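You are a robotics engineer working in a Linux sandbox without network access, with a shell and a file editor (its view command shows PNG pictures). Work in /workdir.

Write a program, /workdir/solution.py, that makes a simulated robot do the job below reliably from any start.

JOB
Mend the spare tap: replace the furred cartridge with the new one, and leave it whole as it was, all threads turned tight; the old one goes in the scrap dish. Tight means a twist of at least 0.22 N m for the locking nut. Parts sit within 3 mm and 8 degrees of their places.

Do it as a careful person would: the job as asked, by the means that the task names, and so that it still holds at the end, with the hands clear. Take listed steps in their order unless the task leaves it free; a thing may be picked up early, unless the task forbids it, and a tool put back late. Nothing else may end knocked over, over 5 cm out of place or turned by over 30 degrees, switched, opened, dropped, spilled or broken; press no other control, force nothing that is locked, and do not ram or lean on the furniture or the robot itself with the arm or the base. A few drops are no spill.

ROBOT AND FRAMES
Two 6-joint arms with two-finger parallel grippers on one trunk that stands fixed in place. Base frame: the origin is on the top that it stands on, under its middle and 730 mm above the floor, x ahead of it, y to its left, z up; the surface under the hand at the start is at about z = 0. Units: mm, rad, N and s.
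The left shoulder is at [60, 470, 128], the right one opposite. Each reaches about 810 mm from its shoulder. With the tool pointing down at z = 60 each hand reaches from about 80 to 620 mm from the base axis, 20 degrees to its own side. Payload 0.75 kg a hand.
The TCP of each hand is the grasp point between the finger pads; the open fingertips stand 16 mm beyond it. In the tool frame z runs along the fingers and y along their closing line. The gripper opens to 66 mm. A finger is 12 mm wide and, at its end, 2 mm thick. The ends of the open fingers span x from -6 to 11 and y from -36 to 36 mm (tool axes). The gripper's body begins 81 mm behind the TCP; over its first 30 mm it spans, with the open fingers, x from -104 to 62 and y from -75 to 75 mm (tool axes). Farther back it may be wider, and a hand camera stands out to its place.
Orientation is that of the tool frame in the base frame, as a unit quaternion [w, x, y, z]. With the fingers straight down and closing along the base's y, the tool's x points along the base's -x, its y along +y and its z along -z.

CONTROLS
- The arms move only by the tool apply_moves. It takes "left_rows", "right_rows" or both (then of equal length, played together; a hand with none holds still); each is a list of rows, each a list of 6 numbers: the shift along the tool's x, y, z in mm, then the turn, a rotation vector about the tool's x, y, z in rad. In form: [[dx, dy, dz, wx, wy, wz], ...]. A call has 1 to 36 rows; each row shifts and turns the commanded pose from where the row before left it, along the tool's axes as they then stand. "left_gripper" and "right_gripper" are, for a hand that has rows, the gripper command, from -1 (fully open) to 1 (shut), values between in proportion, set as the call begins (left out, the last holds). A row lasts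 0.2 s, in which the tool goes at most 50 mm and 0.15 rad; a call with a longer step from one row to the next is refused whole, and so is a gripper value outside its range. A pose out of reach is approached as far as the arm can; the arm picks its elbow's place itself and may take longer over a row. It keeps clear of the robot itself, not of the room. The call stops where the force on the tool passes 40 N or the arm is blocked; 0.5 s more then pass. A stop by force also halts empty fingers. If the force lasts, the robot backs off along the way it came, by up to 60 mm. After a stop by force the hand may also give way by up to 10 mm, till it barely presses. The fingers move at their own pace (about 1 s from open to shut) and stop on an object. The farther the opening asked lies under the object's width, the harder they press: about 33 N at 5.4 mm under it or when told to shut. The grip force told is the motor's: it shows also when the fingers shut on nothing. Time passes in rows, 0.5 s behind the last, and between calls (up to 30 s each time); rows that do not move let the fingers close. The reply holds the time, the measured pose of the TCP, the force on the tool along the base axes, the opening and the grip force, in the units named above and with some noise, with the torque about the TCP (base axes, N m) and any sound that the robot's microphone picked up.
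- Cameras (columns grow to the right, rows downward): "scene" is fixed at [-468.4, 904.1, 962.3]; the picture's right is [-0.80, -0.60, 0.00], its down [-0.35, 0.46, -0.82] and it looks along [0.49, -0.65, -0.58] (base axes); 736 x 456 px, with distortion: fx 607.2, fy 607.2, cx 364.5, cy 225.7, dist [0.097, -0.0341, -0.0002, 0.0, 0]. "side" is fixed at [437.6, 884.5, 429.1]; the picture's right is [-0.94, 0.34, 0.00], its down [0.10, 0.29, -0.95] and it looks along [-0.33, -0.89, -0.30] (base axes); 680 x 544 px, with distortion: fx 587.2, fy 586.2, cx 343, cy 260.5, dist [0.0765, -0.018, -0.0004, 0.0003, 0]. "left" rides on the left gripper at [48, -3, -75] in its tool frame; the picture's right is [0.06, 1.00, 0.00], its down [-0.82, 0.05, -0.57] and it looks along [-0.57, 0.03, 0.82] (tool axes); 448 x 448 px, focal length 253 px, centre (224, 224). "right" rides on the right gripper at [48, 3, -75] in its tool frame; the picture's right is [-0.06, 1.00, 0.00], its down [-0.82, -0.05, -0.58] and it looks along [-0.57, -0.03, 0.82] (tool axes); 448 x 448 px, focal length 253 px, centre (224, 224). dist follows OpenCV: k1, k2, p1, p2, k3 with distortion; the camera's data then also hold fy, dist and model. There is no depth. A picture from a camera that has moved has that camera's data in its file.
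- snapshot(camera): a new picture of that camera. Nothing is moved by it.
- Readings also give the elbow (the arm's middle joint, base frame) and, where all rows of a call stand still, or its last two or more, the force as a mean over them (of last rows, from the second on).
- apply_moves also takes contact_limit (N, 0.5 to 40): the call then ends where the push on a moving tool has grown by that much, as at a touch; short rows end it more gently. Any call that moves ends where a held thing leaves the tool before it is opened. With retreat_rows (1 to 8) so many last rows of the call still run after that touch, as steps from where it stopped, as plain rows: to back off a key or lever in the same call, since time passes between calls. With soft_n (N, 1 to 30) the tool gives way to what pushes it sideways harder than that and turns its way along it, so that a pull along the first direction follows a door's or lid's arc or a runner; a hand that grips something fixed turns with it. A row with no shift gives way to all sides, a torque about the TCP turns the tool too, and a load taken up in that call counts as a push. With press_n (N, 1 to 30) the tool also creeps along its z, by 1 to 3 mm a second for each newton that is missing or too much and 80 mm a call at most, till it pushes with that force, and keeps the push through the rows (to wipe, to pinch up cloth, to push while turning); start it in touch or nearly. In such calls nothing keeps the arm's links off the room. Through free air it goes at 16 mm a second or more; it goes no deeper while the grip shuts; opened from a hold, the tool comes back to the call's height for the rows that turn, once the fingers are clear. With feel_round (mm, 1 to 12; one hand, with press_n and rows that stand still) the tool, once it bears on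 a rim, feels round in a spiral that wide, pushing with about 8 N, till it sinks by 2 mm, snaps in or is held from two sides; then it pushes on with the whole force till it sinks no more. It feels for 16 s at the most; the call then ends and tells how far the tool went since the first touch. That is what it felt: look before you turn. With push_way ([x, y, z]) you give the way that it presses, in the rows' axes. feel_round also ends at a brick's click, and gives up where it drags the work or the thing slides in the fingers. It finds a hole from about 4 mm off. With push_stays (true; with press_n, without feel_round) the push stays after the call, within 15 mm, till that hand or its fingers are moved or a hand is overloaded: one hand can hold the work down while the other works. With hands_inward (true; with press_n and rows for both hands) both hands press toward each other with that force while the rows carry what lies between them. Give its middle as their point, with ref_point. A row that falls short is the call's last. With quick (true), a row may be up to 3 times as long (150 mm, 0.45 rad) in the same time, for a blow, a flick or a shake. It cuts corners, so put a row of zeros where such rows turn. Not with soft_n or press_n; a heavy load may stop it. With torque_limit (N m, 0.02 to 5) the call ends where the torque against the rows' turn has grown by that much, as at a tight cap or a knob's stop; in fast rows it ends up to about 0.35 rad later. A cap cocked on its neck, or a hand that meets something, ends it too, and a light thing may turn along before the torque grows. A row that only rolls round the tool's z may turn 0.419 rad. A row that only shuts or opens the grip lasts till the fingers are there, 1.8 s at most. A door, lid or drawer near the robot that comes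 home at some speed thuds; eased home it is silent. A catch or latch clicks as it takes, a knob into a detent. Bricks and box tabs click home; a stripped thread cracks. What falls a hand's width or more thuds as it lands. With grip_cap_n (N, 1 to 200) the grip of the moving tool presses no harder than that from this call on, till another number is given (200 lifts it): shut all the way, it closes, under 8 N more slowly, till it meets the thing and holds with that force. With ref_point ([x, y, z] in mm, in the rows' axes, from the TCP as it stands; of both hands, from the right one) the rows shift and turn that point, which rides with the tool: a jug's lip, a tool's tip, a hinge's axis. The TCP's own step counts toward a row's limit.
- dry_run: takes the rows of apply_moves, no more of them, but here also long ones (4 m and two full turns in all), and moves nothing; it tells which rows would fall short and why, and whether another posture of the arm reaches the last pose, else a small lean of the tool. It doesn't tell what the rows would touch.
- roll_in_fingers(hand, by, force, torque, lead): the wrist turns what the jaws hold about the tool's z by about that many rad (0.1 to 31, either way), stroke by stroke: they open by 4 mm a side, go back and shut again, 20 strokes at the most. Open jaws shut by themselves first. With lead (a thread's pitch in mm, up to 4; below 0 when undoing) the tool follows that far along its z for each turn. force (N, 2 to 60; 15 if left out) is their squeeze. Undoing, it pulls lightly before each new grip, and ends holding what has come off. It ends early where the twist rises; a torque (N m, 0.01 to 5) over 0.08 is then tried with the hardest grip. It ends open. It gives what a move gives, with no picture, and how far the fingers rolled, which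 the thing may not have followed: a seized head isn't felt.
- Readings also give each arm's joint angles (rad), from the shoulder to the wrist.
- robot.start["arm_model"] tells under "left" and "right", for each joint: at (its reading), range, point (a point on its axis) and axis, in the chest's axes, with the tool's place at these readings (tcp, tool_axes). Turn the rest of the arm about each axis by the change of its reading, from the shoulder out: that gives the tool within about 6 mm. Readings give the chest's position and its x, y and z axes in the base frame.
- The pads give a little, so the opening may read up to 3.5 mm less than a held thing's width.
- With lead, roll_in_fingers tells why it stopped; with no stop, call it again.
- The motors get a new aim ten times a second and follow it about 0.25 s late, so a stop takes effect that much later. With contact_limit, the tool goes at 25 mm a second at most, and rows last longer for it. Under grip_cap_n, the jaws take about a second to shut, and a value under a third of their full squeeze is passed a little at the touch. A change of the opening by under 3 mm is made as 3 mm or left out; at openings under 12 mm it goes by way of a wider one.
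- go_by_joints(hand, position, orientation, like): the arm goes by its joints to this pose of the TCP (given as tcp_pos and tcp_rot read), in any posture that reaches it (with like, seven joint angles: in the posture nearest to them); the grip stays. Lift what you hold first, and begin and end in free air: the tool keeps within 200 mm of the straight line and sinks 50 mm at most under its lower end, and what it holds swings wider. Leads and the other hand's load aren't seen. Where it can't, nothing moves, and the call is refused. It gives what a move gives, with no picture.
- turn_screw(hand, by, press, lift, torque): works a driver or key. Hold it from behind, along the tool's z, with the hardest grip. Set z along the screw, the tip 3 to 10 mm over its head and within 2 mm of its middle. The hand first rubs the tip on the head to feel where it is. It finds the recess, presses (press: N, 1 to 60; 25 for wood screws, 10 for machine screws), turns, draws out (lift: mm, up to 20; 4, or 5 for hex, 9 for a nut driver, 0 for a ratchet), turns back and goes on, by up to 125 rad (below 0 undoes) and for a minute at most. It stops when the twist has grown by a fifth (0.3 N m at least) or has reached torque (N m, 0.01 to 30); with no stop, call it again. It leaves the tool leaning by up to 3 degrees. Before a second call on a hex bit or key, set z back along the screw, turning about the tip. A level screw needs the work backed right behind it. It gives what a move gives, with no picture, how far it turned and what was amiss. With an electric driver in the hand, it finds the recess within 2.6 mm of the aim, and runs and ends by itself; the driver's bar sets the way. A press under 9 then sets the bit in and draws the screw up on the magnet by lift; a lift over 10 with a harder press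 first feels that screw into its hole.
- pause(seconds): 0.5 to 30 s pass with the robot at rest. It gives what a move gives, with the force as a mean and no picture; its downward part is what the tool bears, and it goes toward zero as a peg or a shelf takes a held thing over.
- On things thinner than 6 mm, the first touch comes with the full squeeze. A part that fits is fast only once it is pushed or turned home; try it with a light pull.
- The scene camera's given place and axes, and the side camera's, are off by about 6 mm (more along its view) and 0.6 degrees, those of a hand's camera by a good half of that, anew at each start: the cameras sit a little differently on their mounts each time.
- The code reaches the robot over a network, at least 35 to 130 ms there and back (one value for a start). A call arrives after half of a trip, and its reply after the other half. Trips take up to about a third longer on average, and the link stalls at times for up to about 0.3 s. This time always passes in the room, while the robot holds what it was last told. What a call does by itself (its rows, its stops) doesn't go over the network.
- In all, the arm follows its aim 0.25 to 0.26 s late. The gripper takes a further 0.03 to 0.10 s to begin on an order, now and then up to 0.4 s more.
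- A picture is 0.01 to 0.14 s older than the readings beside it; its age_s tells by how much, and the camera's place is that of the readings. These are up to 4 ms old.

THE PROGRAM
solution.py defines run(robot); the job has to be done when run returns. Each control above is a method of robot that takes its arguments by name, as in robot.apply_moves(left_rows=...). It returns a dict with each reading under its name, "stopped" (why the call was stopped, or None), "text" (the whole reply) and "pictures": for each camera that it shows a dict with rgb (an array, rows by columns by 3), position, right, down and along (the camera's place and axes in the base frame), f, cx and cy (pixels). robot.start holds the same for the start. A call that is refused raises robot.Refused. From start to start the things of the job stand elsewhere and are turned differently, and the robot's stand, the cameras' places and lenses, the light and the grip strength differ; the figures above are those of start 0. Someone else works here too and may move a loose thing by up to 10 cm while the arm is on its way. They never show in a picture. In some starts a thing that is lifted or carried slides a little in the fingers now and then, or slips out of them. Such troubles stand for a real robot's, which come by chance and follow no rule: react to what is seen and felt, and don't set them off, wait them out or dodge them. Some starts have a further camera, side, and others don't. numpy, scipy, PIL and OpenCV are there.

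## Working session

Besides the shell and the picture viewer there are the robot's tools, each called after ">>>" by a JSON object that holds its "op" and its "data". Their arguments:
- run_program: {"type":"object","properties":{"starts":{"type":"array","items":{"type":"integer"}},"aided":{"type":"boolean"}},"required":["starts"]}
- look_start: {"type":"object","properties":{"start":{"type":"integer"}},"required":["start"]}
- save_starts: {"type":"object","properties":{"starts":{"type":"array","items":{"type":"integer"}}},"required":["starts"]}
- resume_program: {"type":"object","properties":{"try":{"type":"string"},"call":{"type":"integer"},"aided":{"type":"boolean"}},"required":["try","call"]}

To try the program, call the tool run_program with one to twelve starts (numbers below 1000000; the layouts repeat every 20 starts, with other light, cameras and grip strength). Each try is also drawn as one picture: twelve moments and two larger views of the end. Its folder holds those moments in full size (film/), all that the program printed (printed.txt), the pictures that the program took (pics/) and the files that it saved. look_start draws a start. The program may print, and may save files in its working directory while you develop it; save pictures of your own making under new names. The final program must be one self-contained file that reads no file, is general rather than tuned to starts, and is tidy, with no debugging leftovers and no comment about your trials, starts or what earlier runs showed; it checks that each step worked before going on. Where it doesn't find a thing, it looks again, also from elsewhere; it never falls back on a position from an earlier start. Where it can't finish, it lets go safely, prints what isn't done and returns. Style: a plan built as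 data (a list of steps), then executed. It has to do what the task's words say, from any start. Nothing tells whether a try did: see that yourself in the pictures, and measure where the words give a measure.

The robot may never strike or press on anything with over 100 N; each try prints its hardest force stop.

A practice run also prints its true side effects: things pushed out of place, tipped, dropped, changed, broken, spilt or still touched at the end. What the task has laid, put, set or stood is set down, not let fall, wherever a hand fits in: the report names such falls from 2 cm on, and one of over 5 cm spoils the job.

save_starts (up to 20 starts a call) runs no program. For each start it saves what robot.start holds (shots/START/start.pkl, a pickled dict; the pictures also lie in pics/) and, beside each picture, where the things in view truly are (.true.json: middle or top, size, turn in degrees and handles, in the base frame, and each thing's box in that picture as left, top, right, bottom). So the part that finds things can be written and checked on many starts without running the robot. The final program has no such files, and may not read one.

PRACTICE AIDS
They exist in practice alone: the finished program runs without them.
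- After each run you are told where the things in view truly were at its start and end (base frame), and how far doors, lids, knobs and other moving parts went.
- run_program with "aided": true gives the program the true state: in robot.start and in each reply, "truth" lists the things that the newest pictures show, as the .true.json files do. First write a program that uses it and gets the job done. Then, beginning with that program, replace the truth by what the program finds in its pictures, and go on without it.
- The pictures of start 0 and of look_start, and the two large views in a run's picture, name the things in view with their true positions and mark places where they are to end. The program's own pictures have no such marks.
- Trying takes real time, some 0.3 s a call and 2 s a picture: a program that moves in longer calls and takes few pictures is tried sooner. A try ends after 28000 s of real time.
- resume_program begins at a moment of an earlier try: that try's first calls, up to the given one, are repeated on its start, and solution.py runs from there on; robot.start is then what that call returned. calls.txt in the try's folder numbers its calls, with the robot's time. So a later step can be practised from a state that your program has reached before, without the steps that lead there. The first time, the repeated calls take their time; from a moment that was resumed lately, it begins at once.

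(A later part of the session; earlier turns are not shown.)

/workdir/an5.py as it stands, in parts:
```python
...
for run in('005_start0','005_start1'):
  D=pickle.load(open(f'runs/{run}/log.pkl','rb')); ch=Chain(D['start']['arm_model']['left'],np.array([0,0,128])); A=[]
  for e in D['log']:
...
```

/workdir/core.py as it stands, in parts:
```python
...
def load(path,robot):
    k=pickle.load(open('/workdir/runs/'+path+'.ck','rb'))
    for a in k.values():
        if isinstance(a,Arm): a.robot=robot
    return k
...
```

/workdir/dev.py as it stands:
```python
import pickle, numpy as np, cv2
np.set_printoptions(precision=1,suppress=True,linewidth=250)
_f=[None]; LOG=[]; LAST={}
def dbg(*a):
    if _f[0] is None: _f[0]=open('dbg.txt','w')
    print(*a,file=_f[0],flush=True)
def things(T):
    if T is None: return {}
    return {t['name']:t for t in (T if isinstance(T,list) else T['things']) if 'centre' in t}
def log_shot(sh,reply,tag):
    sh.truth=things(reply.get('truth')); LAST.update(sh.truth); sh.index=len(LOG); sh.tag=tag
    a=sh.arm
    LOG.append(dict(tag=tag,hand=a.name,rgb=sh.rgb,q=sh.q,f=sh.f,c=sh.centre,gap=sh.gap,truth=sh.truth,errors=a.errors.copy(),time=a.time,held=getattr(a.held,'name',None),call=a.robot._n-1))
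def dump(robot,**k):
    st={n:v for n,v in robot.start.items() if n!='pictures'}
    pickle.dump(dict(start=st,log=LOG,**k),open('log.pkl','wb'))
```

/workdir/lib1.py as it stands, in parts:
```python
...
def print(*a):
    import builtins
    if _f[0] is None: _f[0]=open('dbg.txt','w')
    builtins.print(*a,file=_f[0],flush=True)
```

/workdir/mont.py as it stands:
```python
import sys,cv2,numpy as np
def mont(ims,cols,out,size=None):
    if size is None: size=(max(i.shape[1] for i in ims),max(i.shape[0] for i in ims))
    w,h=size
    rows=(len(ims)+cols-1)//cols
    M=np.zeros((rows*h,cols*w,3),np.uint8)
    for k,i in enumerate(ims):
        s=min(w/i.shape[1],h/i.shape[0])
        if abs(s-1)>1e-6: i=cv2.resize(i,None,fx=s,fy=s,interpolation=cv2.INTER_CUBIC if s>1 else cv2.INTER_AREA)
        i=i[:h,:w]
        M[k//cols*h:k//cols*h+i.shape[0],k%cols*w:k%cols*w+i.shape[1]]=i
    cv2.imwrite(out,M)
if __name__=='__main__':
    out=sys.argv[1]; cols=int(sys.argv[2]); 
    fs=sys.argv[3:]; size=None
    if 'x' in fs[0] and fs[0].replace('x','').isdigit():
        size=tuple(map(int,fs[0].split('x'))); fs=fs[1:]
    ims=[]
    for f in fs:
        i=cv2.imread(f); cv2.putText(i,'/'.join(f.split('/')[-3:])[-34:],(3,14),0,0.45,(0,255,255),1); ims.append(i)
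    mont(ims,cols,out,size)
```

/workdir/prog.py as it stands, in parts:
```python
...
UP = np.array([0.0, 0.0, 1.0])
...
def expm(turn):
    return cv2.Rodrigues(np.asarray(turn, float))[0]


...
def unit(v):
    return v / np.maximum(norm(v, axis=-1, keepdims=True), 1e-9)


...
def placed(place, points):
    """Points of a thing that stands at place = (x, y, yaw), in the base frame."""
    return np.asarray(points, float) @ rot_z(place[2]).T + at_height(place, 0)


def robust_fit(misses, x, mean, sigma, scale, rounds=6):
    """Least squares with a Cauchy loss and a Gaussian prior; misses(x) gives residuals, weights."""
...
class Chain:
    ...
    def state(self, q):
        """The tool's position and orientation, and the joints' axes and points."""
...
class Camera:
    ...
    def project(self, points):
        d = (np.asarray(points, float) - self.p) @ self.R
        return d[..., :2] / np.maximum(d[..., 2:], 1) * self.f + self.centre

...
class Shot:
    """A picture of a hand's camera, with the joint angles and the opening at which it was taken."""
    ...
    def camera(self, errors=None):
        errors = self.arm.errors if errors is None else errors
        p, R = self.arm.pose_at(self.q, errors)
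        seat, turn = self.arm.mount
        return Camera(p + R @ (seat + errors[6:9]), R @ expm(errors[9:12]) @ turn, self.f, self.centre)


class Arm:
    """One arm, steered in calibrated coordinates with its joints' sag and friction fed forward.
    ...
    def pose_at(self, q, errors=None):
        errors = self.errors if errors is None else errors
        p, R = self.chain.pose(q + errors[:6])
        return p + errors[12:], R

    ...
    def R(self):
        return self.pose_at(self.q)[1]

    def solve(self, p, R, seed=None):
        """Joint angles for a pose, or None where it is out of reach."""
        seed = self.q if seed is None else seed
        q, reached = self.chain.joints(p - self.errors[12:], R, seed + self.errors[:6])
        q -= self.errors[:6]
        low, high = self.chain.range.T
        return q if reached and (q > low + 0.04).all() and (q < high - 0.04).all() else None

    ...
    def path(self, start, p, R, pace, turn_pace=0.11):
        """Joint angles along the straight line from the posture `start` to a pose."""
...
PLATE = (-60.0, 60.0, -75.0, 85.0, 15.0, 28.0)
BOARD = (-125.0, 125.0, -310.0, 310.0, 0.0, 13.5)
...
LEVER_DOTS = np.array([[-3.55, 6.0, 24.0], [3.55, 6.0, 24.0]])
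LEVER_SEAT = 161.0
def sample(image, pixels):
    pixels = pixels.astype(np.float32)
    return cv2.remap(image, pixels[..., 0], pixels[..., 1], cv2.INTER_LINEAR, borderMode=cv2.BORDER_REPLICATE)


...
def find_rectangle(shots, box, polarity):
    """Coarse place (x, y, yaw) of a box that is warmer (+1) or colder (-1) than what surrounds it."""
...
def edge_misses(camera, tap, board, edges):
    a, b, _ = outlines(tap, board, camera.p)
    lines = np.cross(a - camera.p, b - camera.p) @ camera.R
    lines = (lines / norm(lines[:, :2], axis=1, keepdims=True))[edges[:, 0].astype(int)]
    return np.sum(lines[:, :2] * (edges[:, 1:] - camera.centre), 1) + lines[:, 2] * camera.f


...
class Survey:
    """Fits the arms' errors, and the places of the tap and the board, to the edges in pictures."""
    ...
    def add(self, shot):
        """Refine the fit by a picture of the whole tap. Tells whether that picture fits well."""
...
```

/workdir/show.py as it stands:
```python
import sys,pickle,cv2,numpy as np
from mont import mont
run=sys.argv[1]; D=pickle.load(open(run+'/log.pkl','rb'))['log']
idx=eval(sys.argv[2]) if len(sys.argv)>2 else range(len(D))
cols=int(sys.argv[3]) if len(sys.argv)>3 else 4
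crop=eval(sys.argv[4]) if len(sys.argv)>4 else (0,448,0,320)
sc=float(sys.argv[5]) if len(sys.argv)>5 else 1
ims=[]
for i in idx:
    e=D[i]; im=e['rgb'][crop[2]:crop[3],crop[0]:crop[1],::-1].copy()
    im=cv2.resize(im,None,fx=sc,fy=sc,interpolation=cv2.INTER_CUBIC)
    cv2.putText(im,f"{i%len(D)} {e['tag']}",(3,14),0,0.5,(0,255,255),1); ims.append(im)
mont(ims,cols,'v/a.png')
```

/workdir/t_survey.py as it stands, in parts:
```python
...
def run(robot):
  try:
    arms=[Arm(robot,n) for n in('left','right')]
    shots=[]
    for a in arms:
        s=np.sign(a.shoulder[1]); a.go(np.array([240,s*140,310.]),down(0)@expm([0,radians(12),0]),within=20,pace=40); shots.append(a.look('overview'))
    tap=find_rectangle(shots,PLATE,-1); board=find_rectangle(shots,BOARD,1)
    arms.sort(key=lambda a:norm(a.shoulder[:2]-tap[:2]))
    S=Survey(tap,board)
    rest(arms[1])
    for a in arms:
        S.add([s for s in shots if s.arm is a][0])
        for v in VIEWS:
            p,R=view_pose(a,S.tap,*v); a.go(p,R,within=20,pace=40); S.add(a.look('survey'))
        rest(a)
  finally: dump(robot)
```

```bash
cd /workdir; for d in runs/016*; do echo $d; grep -v '^[lr] t' $d/dbg.txt | cut -c1-230; done;  python3 show.py runs/016_start15 'range(18)' 6 '(0,448,0,448)' 0.7
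```

```text
runs/016_start15
rectangle (np.float32(1.0537108), array([245.8,  52. ,  -0. ]))
rectangle (np.float32(1.1586258), array([291.,  63.,   0.]))
survey 261 116 med 0.12 [0.  0.  0.1 0.1] dq [-0.1  0.3  0.2 -2.4  2.   0.4] [-0.1 -0.1  0. ] [-0.1  0.  -0. ] [ 0.1 -0.1 -0. ] tap [238.3  45.7  -1.6] [288.9  54.   -1.5]
survey 236 124 med 0.12 [-0.   0.   0.1  0. ] dq [ 0.   0.3  0.2 -2.1  1.8  1.1] [-3.2  1.3  0. ] [-0.3 -0.1 -0.1] [ 0. -0. -0.] tap [241.6  46.   -1.1] [292.1  54.5  -1. ]
survey 266 136 med 0.14 [-0.   0.  -0.1  0.2] dq [ 0.  -0.1  0.  -2.3  2.2  2.1] [-3.   2.2  3.5] [-0.1  0.  -0.1] [-0. -0. -0.] tap [242.7  49.4   0. ] [293.1  58.7   0.1]
survey 196 118 med 0.12 [-0.1  0.1  0.   0.1] dq [-0.   0.2 -0.4 -2.2  2.3  2.4] [-2.3  1.7  2.6] [-0.2  0.1 -0.1] [ 0.   0.  -0.8] tap [242.6  48.8   0.4] [292.9  58.5   0.4]
survey 226 133 med 0.13 [-0.2  0.  -0.3 -0. ] dq [-0.   0.2 -0.4 -2.2  2.2  2.4] [-2.3  1.5  2.6] [-0.3  0.1 -0.1] [ 0.   0.  -0.5] tap [242.5  48.7   0.4] [292.8  58.2   0.4]
survey 266 135 med 0.10 [ 0.   1.8 -0.1  1.8] dq [ 0.  -0.  -0.4 -2.4  2.4  2.6] [-2.6  1.9  3.3] [-0.2  0.1 -0.1] [-0.  -0.  -1.3] tap [243.3  50.1   0.6] [293.7  60.1   0.6]
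survey 104 72 med 0.13 [ 0.1 -1.4  0.3 -1.4] dq [ 0.  -0.  -0.4 -2.3  2.4  2.6] [-2.5  2.2  3.3] [-0.1  0.1 -0.1] [-0.  -0.  -1.4] tap [242.9  50.1   0.6] [293.3  60.    0.6]
survey 160 113 med 0.14 [-0.  -0.9 -0.1 -0.9] dq [ 0.  -0.1 -0.2 -2.2  2.3  2.6] [-2.3  1.6  3.1] [-0.3  0.1 -0.1] [-0.   0.  -1.3] tap [242.2  49.8   0.6] [292.5  59.4   0.6]
survey 195 107 med 0.64 [0.9 0.8 0.9 0.8] dq [ 0.   0.  -0.3 -2.2  2.2  2.6] [-2.5  1.4  2.6] [-0.3  0.1 -0.1] [-0.   0.  -1.2] tap [242.8  49.1   0.6] [293.2  59.1   0.6]
survey 234 87 med 0.15 None dq [ 0.1  0.1  0.1 -0.   0.6 -0.4] [-0.1 -0.2  0.4] [ 0.  0. -0.] [ 0.  -0.2 -0.2] tap [242.8  49.1   0.6] [293.2  59.1   0.6]
survey 282 140 med 0.15 [-0.1 -0.  -0.1 -0. ] dq [ 0.2  0.4  0.  -0.5  0.9 -0.4] [-0.6  0.4 -1.2] [-0.2  0.2 -0. ] [-0.2  2.1  0.6] tap [242.8  49.1   0.6] [293.2  59.1   0.6]
survey 332 139 med 0.14 [-0.6  0.  -0.7 -0. ] dq [ 1.   0.3  0.  -0.7  0.9  0.2] [ 0.1 -1.2  0.1] [-0.4  0.3  0. ] [4.5 1.4 1.4] tap [242.8  49.1   0.6] [293.2  59.1   0.6]
survey 177 134 med 0.26 [ 0.1 -4.   0.1 -4.3] dq [ 0.9  0.1 -0.1 -0.3  1.3  0.3] [-0.6  1.   1.4] [-0.1  0.3  0. ] [6.7 1.8 0.1] tap [242.8  49.1   0.6] [293.2  59.1   0.6]
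survey 140 74 med 0.12 [ 0.   0.1  0.1 -0.1] dq [ 0.7  0.1 -0.   0.   1.5  0.4] [-0.1  2.3  2.6] [ 0.1  0.1 -0. ] [8.4 2.5 0.9] tap [242.8  49.1   0.6] [293.2  59.1   0.6]
survey 197 130 med 0.21 [0.1 0.6 0.2 0.5] dq [ 0.5 -0.2  0.8  0.   0.9  0.2] [-0.   2.1 -0.9] [ 0.1  0.1 -0. ] [ 6.6  2.5 -1. ] tap [242.8  49.1   0.6] [293.2  59.1   0.6]
survey 226 127 med 0.20 [-0.1 -0.1 -0.  -0.1] dq [ 0.6 -0.3  0.9 -0.   0.9  0.2] [-0.   2.3 -0.8] [ 0.1  0.1 -0. ] [ 7.3  2.7 -1.1] tap [242.8  49.1   0.6] [293.2  59.1   0.6]
survey 218 118 med 0.17 [0.  0.1 0.2 0.1] dq [ 0.7 -0.3  0.9 -0.   0.9  0.3] [-0.1  2.3 -0.9] [ 0.1  0.1 -0. ] [ 7.4  2.9 -1.4] tap [242.8  49.1   0.6] [293.2  59.1   0.6]
survey 292 160 med 0.30 [1.3 0.1 1.4 0.3] dq [ 0.7 -0.1  0.7 -0.   0.9  0.3] [ 0.   2.2 -0.4] [ 0.1  0.1 -0. ] [ 7.5  2.3 -0.1] tap [242.8  49.1   0.6] [293.2  59.1   0.6]
```

View /workdir/v/a.png

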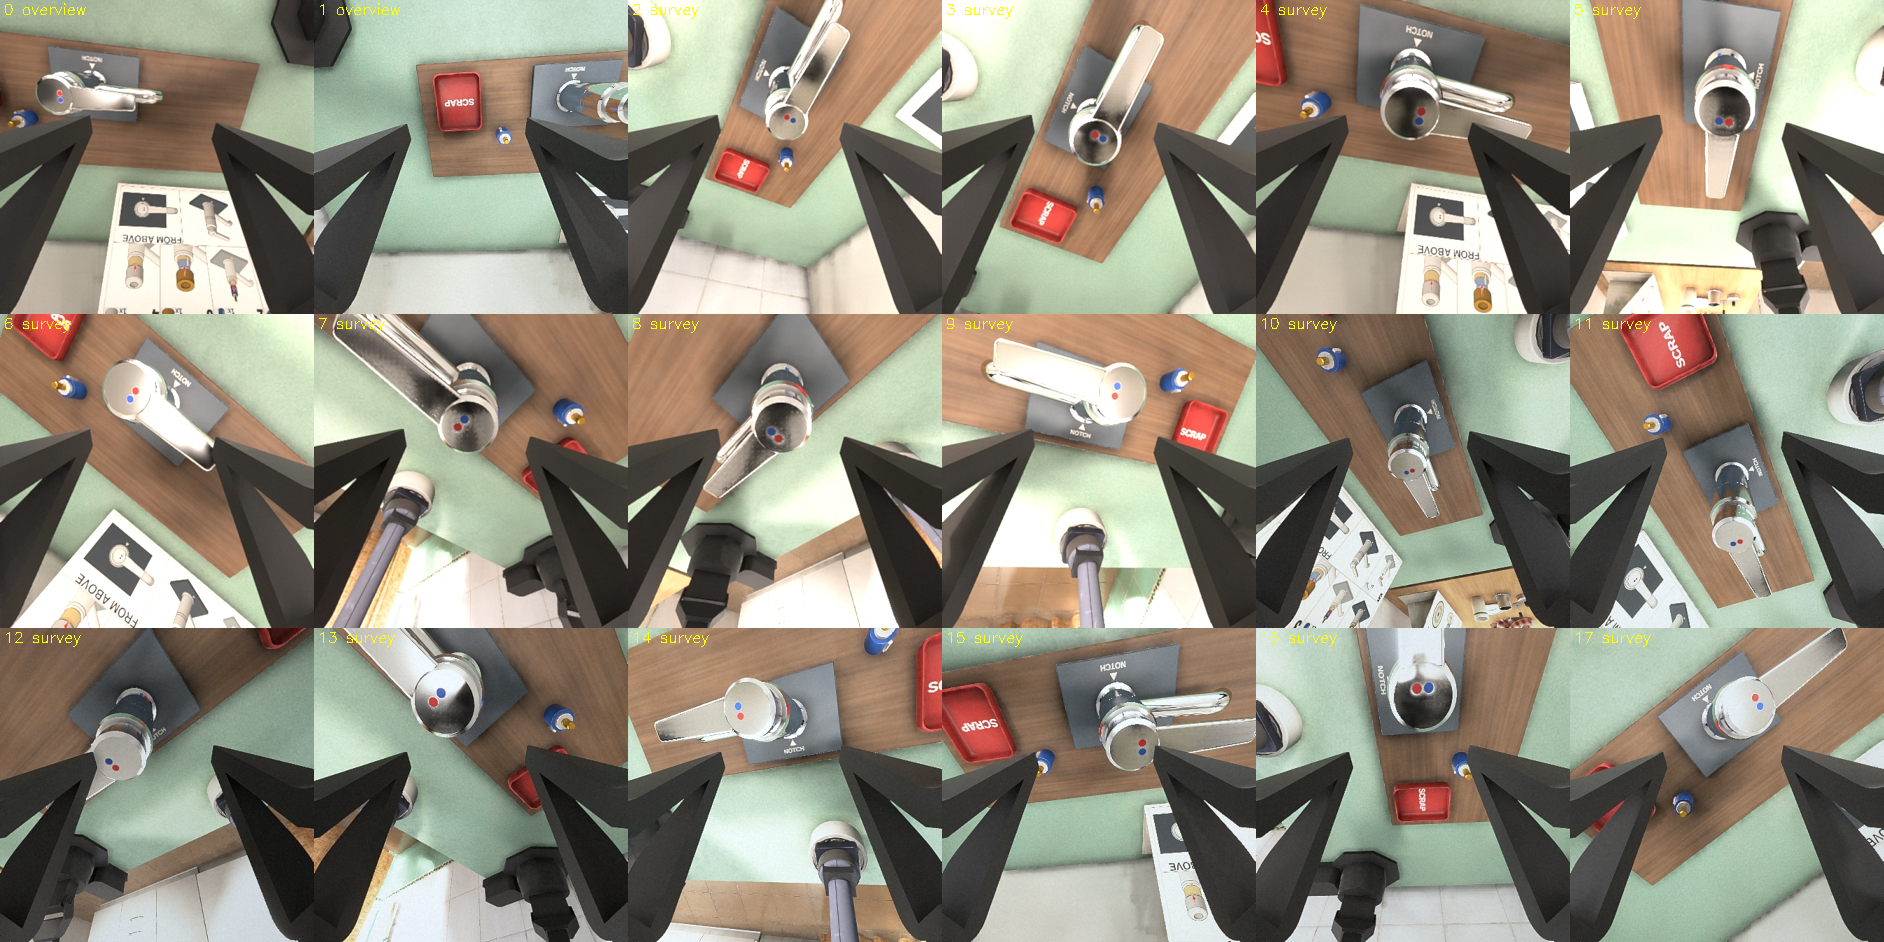

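```bash
cd /workdir; cat > off.py <<'E'
import sys; sys.path.insert(0,'/workdir')
import dev; dev._f[0]=open('/tmp/dbg.txt','w')
from prog import *
import prog, glob, time
from mont import mont
class Fake: pass
def load(run):
    D=pickle.load(open(glob.glob('/workdir/runs/'+run+'/log.pkl')[0],'rb'))
    r=Fake(); r.start=D['start']; arms={n:Arm(r,n) for n in('left','right')}; shots=[]
    for i,e in enumerate(D['log']):
        s=Shot(arms[e['hand']],e['rgb'],e['f'],e['c'],e['q'],e['gap']); s.truth=e['truth']; s.tag=e['tag']; s.index=i; s.e=e; shots.append(s)
        arms[e['hand']].errors=e['errors']
    return arms,shots,D
def resurvey(arms,shots):
    for a in arms.values(): a.errors=np.zeros(15)
    ov=[s for s in shots if s.tag=='overview']
    tap=find_rectangle(ov,PLATE,-1); board=find_rectangle(ov,BOARD,1); S=Survey(tap,board)
    for a in sorted(arms.values(),key=lambda a:norm(a.shoulder[:2]-tap[:2])):
        for s in shots:
            if s.arm is a and s.tag in('overview','survey'): S.add(s)
    return S
def free_cam(S,v):
    c0=v['shot'].camera()
    def cam(x): return Camera(c0.p+x[:3],expm(x[3:])@c0.R,c0.f,c0.centre)
    def m(x):
        c=cam(x); r=[edge_misses(c,S.tap,S.board,v['edges'])]; w=[np.full(len(r[0]),.1)]
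        if v['dots'] is not None: r.append((c.project(placed(S.tap,LEVER_DOTS+LEVER_SEAT*UP))-v['dots']).ravel()); w.append(np.full(4,1.))
        return np.concatenate(r),np.concatenate(w)
    x=np.zeros(6)
    for sc in(2,.7,.3): x=robust_fit(m,x,np.zeros(6),np.array([5,5,5,.03,.03,.03]),sc)
    return x,cam(x),m(x)[0]
E
cat > an6.py <<'E'
from off import *
np.set_printoptions(precision=2)
arms,shots,D=load(sys.argv[1]); t=time.time(); S=resurvey(arms,shots); print(time.time()-t)
for v in S.views:
    s=v['shot']; x,c,r=free_cam(S,v); c0=s.camera(); p,R=s.arm.pose_at(s.q)
    tcp=c.p+c.R@c0.R.T@(p-c0.p)-p
    ax=s.arm.chain.state(s.q)[2]
    print(s.index,s.arm.name[0],'q',np.degrees(s.q).round(),'dcam',x[:3],'rot',np.degrees(x[3:]),'j456',np.degrees(np.linalg.solve(ax[3:].T,x[3:])),'dtcp',tcp,'med %.2f'%np.median(abs(r)))
E
python3 an6.py '016*'
```

```text
5.428115606307983
0 l q [ 56.   9.  62.  11. 114.  60.] dcam [0.41 1.51 0.17] rot [-0.15  0.07  0.05] j456 [ 0.16 -0.11  0.09] dtcp [0.31 1.32 0.11] med 0.11
2 l q [ 67.  15.  60.   2. 102.  -0.] dcam [ 0.8   0.35 -0.22] rot [-0.07  0.09  0.01] j456 [ 0.11 -0.03  0.04] dtcp [ 0.7   0.26 -0.2 ] med 0.12
3 l q [ 67.  32.  42.   2. 119.  -1.] dcam [0.54 0.18 0.34] rot [-0.02  0.15  0.1 ] j456 [0.18 0.04 0.15] dtcp [0.37 0.18 0.32] med 0.13
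4 l q [66. 21. 61.  2. 96. 73.] dcam [0.16 0.19 0.13] rot [-0.04  0.03 -0.07] j456 [ 0.04 -0.03 -0.06] dtcp [0.14 0.08 0.11] med 0.10
5 l q [ 67.  21.  61.   2.  96. 158.] dcam [ 0.44 -0.48  0.36] rot [ 0.13  0.08 -0.08] j456 [ 0.03  0.15 -0.07] dtcp [ 0.4  -0.32  0.46] med 0.10
6 l q [54.  3. 87. 20. 77. 83.] dcam [ 0.1   0.6  -0.01] rot [-0.09  0.04 -0.08] j456 [ 0.1  -0.02 -0.09] dtcp [ 0.05  0.44 -0.02] med 0.14
7 l q [ 67.  21.  62.   2.  96. -78.] dcam [ 0.99 -0.52 -0.52] rot [ 0.07  0.19 -0.09] j456 [ 0.15  0.14 -0.06] dtcp [ 0.71 -0.38 -0.44] med 0.08
8 l q [  67.   21.   62.    2.   96. -163.] dcam [ 0.76 -0.77 -0.14] rot [ 0.13  0.12 -0.07] j456 [ 0.06  0.17 -0.06] dtcp [ 0.65 -0.57 -0.  ] med 0.08
9 l q [ 79.   3.  86. -16.  77. -88.] dcam [ 0.37 -0.49 -0.19] rot [-0.03  0.16 -0.21] j456 [ 0.21 -0.05 -0.2 ] dtcp [ 0.06 -0.47 -0.13] med 0.13
1 r q [ 56.   9.  62.  11. 114.  60.] dcam [-1.39 -2.63  1.16] rot [ 0.45 -0.2  -0.  ] j456 [ 0.05 -0.48 -0.07] dtcp [-1.09 -1.98  1.23] med 0.10
10 r q [ 72.  35.  29.  -1. 116.   1.] dcam [-0.71  0.17 -0.01] rot [-0.04 -0.12  0.03] j456 [-0.14 -0.   -0.1 ] dtcp [-0.57  0.13  0.  ] med 0.14
11 r q [ 70.  37.  34.   0. 124.   0.] dcam [-0.17 -0.64  0.13] rot [-0.   -0.07 -0.01] j456 [-0.07 -0.02 -0.01] dtcp [-0.06 -0.65  0.14] med 0.12
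12 r q [ 70.  39.  29.   1. 111. -75.] dcam [ 0.56  0.32 -2.29] rot [ 0.02  0.16 -0.02] j456 [0.17 0.04 0.09] dtcp [ 0.36  0.36 -2.17] med 0.11
13 r q [  70.   40.   30.    0.  110. -160.] dcam [ 0.24 -0.03  0.04] rot [ 0.    0.07 -0.  ] j456 [0.07 0.02 0.03] dtcp [ 0.14 -0.02  0.08] med 0.09
14 r q [ 81.  21.  62. -18.  84. -90.] dcam [-0.81  0.13 -0.94] rot [-0.03 -0.06 -0.23] j456 [-0.11  0.09  0.2 ] dtcp [-0.63  0.16 -0.97] med 0.15
15 r q [ 71.  40.  28.   0. 111.  75.] dcam [-0.49 -0.42  0.01] rot [ 0.14 -0.1   0.04] j456 [-0.05 -0.16 -0.06] dtcp [-0.36 -0.2   0.07] med 0.10
16 r q [ 71.  39.  30.  -0. 110. 160.] dcam [-0.2  -0.05  0.65] rot [ 0.06 -0.06  0.01] j456 [-0.04 -0.08 -0.03] dtcp [-0.11  0.02  0.6 ] med 0.14
17 r q [61. 21. 61. 17. 84. 91.] dcam [ 0.41 -0.72  1.46] rot [ 0.28  0.04 -0.02] j456 [ 0.17 -0.23 -0.03] dtcp [ 0.35 -0.3   1.44] med 0.17
```

```bash
cd /workdir; python3 - <<'E'
import pickle
D=pickle.load(open('runs/014_start0/log.pkl','rb'))['log']
print([(i,e['tag']) for i,e in enumerate(D)])
E
python3 show.py runs/014_start0 '[4,5,6,7,8,18,19,20,21,22,23,33]' 4 '(104,344,40,300)' 1.9
```

```text
[(0, 'turn'), (1, 'turn'), (2, 'turn'), (3, 'turn'), (4, 'tight'), (5, 'dome'), (6, 'dome'), (7, 'dome held'), (8, 'dome over'), (9, 'dome over'), (10, 'in'), (11, 'in'), (12, 'in'), (13, 'in'), (14, 'in'), (15, 'in'), (16, 'in'), (17, 'in'), (18, 'dome on'), (19, 'lever'), (20, 'lever'), (21, 'lever held'), (22, 'lever over'), (23, 'lever over'), (24, 'in'), (25, 'in'), (26, 'in'), (27, 'in'), (28, 'in'), (29, 'in'), (30, 'in'), (31, 'in'), (32, 'done')]Traceback (most recent call last):
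  File "/workdir/show.py", line 10, in <module>
    e=D[i]; im=e['rgb'][crop[2]:crop[3],crop[0]:crop[1],::-1].copy()
      ~^^^
IndexError: list index out of range
```

View /workdir/v/a.png

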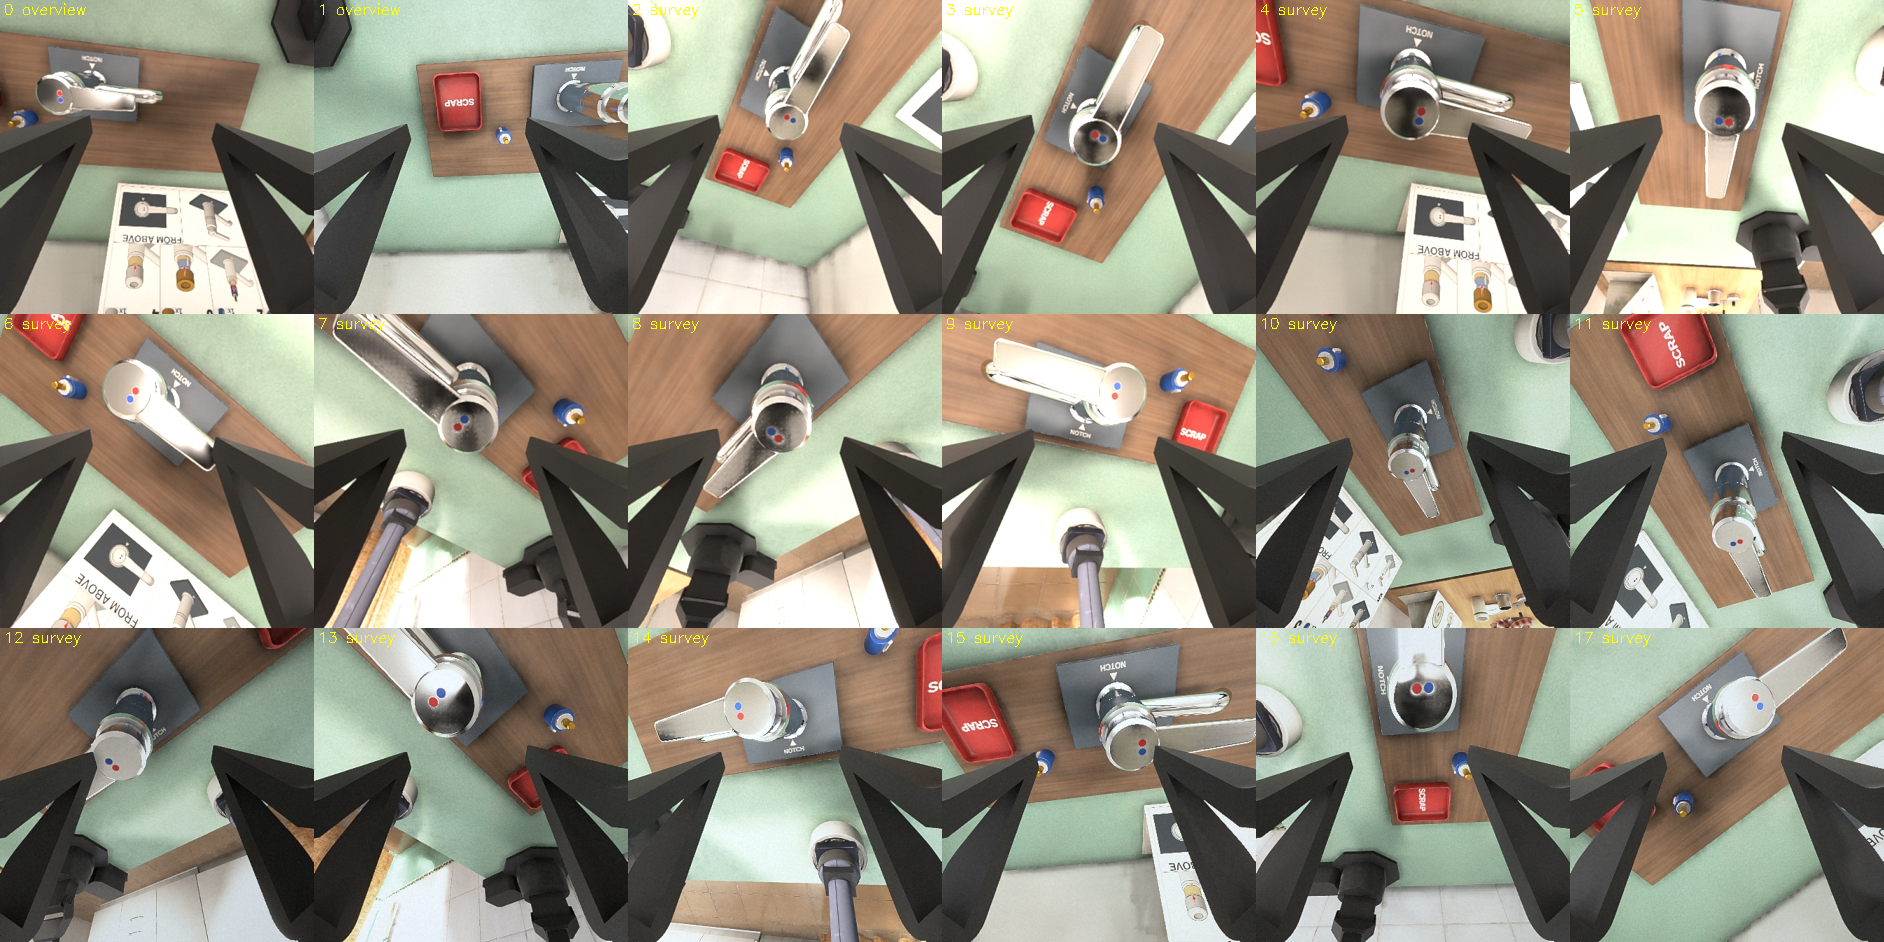

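```bash
cd /workdir; python3 show.py runs/014_start0 '[4,5,6,7,8,18,19,20,21,22,23,32]' 4 '(104,344,40,300)' 1.7 && echo ok
```

```text
ok
```

View /workdir/v/a.png

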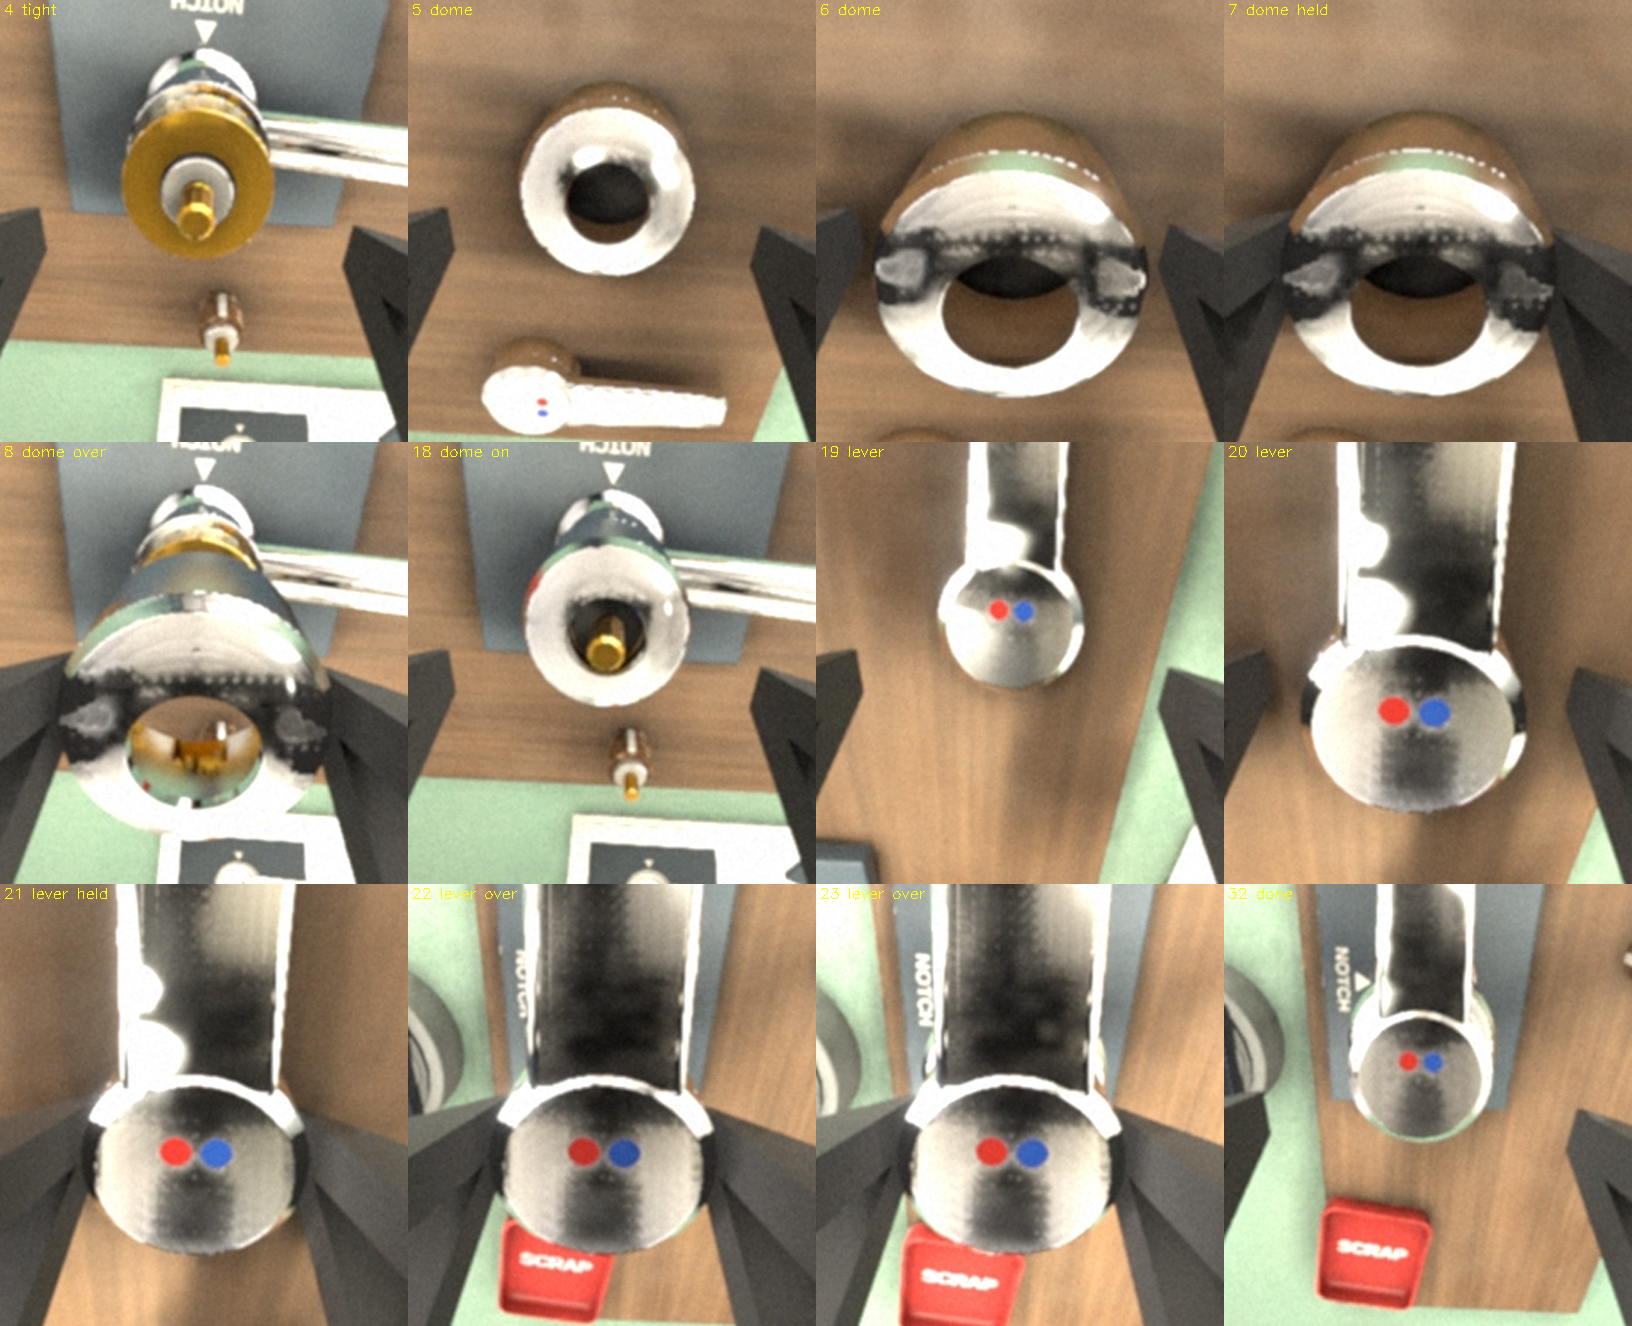

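```bash
cd /workdir; cat > an7.py <<'E'
from off import *
def old(run):
    for e in pickle.load(open(f'runs/{run}/log.pkl','rb'))['log']:
        c=e['cam']; yield e,Camera(c['p'],c['R'],c['f'],c['c']),things(e['truth'])
def grads(rgb):
    im=cv2.GaussianBlur(np.sqrt(rgb.astype(np.float32))*16,(0,0),0.8)
    return cv2.Sobel(im,-1,1,0)/8,cv2.Sobel(im,-1,0,1)/8
def ring(G,cam,c,r,arc=None):
    a=np.arange(0,2*pi,pi/36); u=np.c_[np.cos(a),np.sin(a),0*a]; t=np.c_[-np.sin(a),np.cos(a),0*a]
    P=c[:,None]+r[:,None,None]*u; uv=cam.project(P); tg=unit(cam.project(P+t*.1)-uv)
    g=norm(sample(G[0],uv)*tg[...,1:]-sample(G[1],uv)*tg[...,:1],axis=-1)-norm(sample(G[0],uv)*tg[...,:1]+sample(G[1],uv)*tg[...,1:],axis=-1)
    return np.tanh(g/15).mean(1)
ims=[]
for name,off,H in(('locking nut',(0,0),28),('dome cover',(0,0),42),('tap lever',(0,-34),24),('new cartridge',(1,0),62)):
    rs=np.arange(2,28,.25); zs=np.arange(-2,66,.5); M=np.zeros((len(zs),len(rs))); n=0
    for run in('010_start0','011_start0','014_start0'):
        for e,cam,T in old(run):
            if name not in T: continue
            t=T[name]; foot=np.array([t['centre'][0]+off[0],t['centre'][1]+off[1],t['foot_top_z'][0]])
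            uv=cam.project(foot+H*UP)
            if norm(foot+H*UP-cam.p)>170 or abs(uv[0]-224)>70 or not 40<uv[1]<270: continue
            if name=='locking nut' and 'dome cover' in T and T['dome cover']['centre'][2]>100: continue
            if name=='dome cover' and 'tap lever' in T and T['tap lever']['centre'][2]>100: continue
            if name=='new cartridge' and (run!='011_start0' or T.get('locking nut',{'centre':[0,0,0]})['centre'][2]>100): continue
            if e['tag'] in('in','turn') and np.random.rand()<.7: continue
            G=grads(e['rgb']); Z,Rr=np.meshgrid(zs,rs,indexing='ij')
            M+=ring(G,cam,foot+Z.reshape(-1,1)*UP,Rr.ravel()).reshape(M.shape); n+=1
    M/=n; from scipy.ndimage import maximum_filter
    pk=np.argwhere((M==maximum_filter(M,5))&(M>0.15)); print(name,n,sorted([(round(float(M[i,j]),2),float(rs[j]),float(zs[i])) for i,j in pk],reverse=True)[:10])
E
python3 an7.py
```

```text
locking nut 9 [(0.75, 11.5, 26.0), (0.72, 22.75, 26.5), (0.31, 5.25, 34.0), (0.3, 8.75, 18.0), (0.29, 4.25, 35.0), (0.28, 16.75, 4.0), (0.28, 16.0, 5.5), (0.28, 15.5, 34.5), (0.27, 20.0, 15.0), (0.24, 23.5, 11.0)]
dome cover 9 [(0.57, 12.0, 41.5), (0.5, 24.75, 37.5), (0.42, 26.5, 35.0), (0.33, 13.75, 35.0), (0.28, 15.0, 32.0), (0.24, 25.0, 26.0), (0.24, 4.5, 50.5), (0.23, 25.75, -2.0), (0.23, 5.75, 49.5), (0.21, 10.75, 34.0)]
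tap lever 11 [(0.56, 18.5, 24.5), (0.29, 7.25, 31.0), (0.28, 12.5, 0.0), (0.26, 21.75, 20.0), (0.26, 6.25, 35.0), (0.26, 3.25, 23.5), (0.24, 5.0, 26.5), (0.2, 16.25, 11.5), (0.17, 22.75, 30.5), (0.17, 22.0, 28.0)]
new cartridge 10 [(0.5, 11.5, 39.0), (0.49, 4.75, 60.5), (0.42, 14.75, 37.0), (0.34, 16.25, 6.0), (0.29, 4.75, 42.0), (0.26, 13.75, 51.0), (0.23, 10.25, 25.0), (0.23, 8.0, 29.0), (0.22, 18.5, 15.0), (0.22, 18.5, 2.0)]
```

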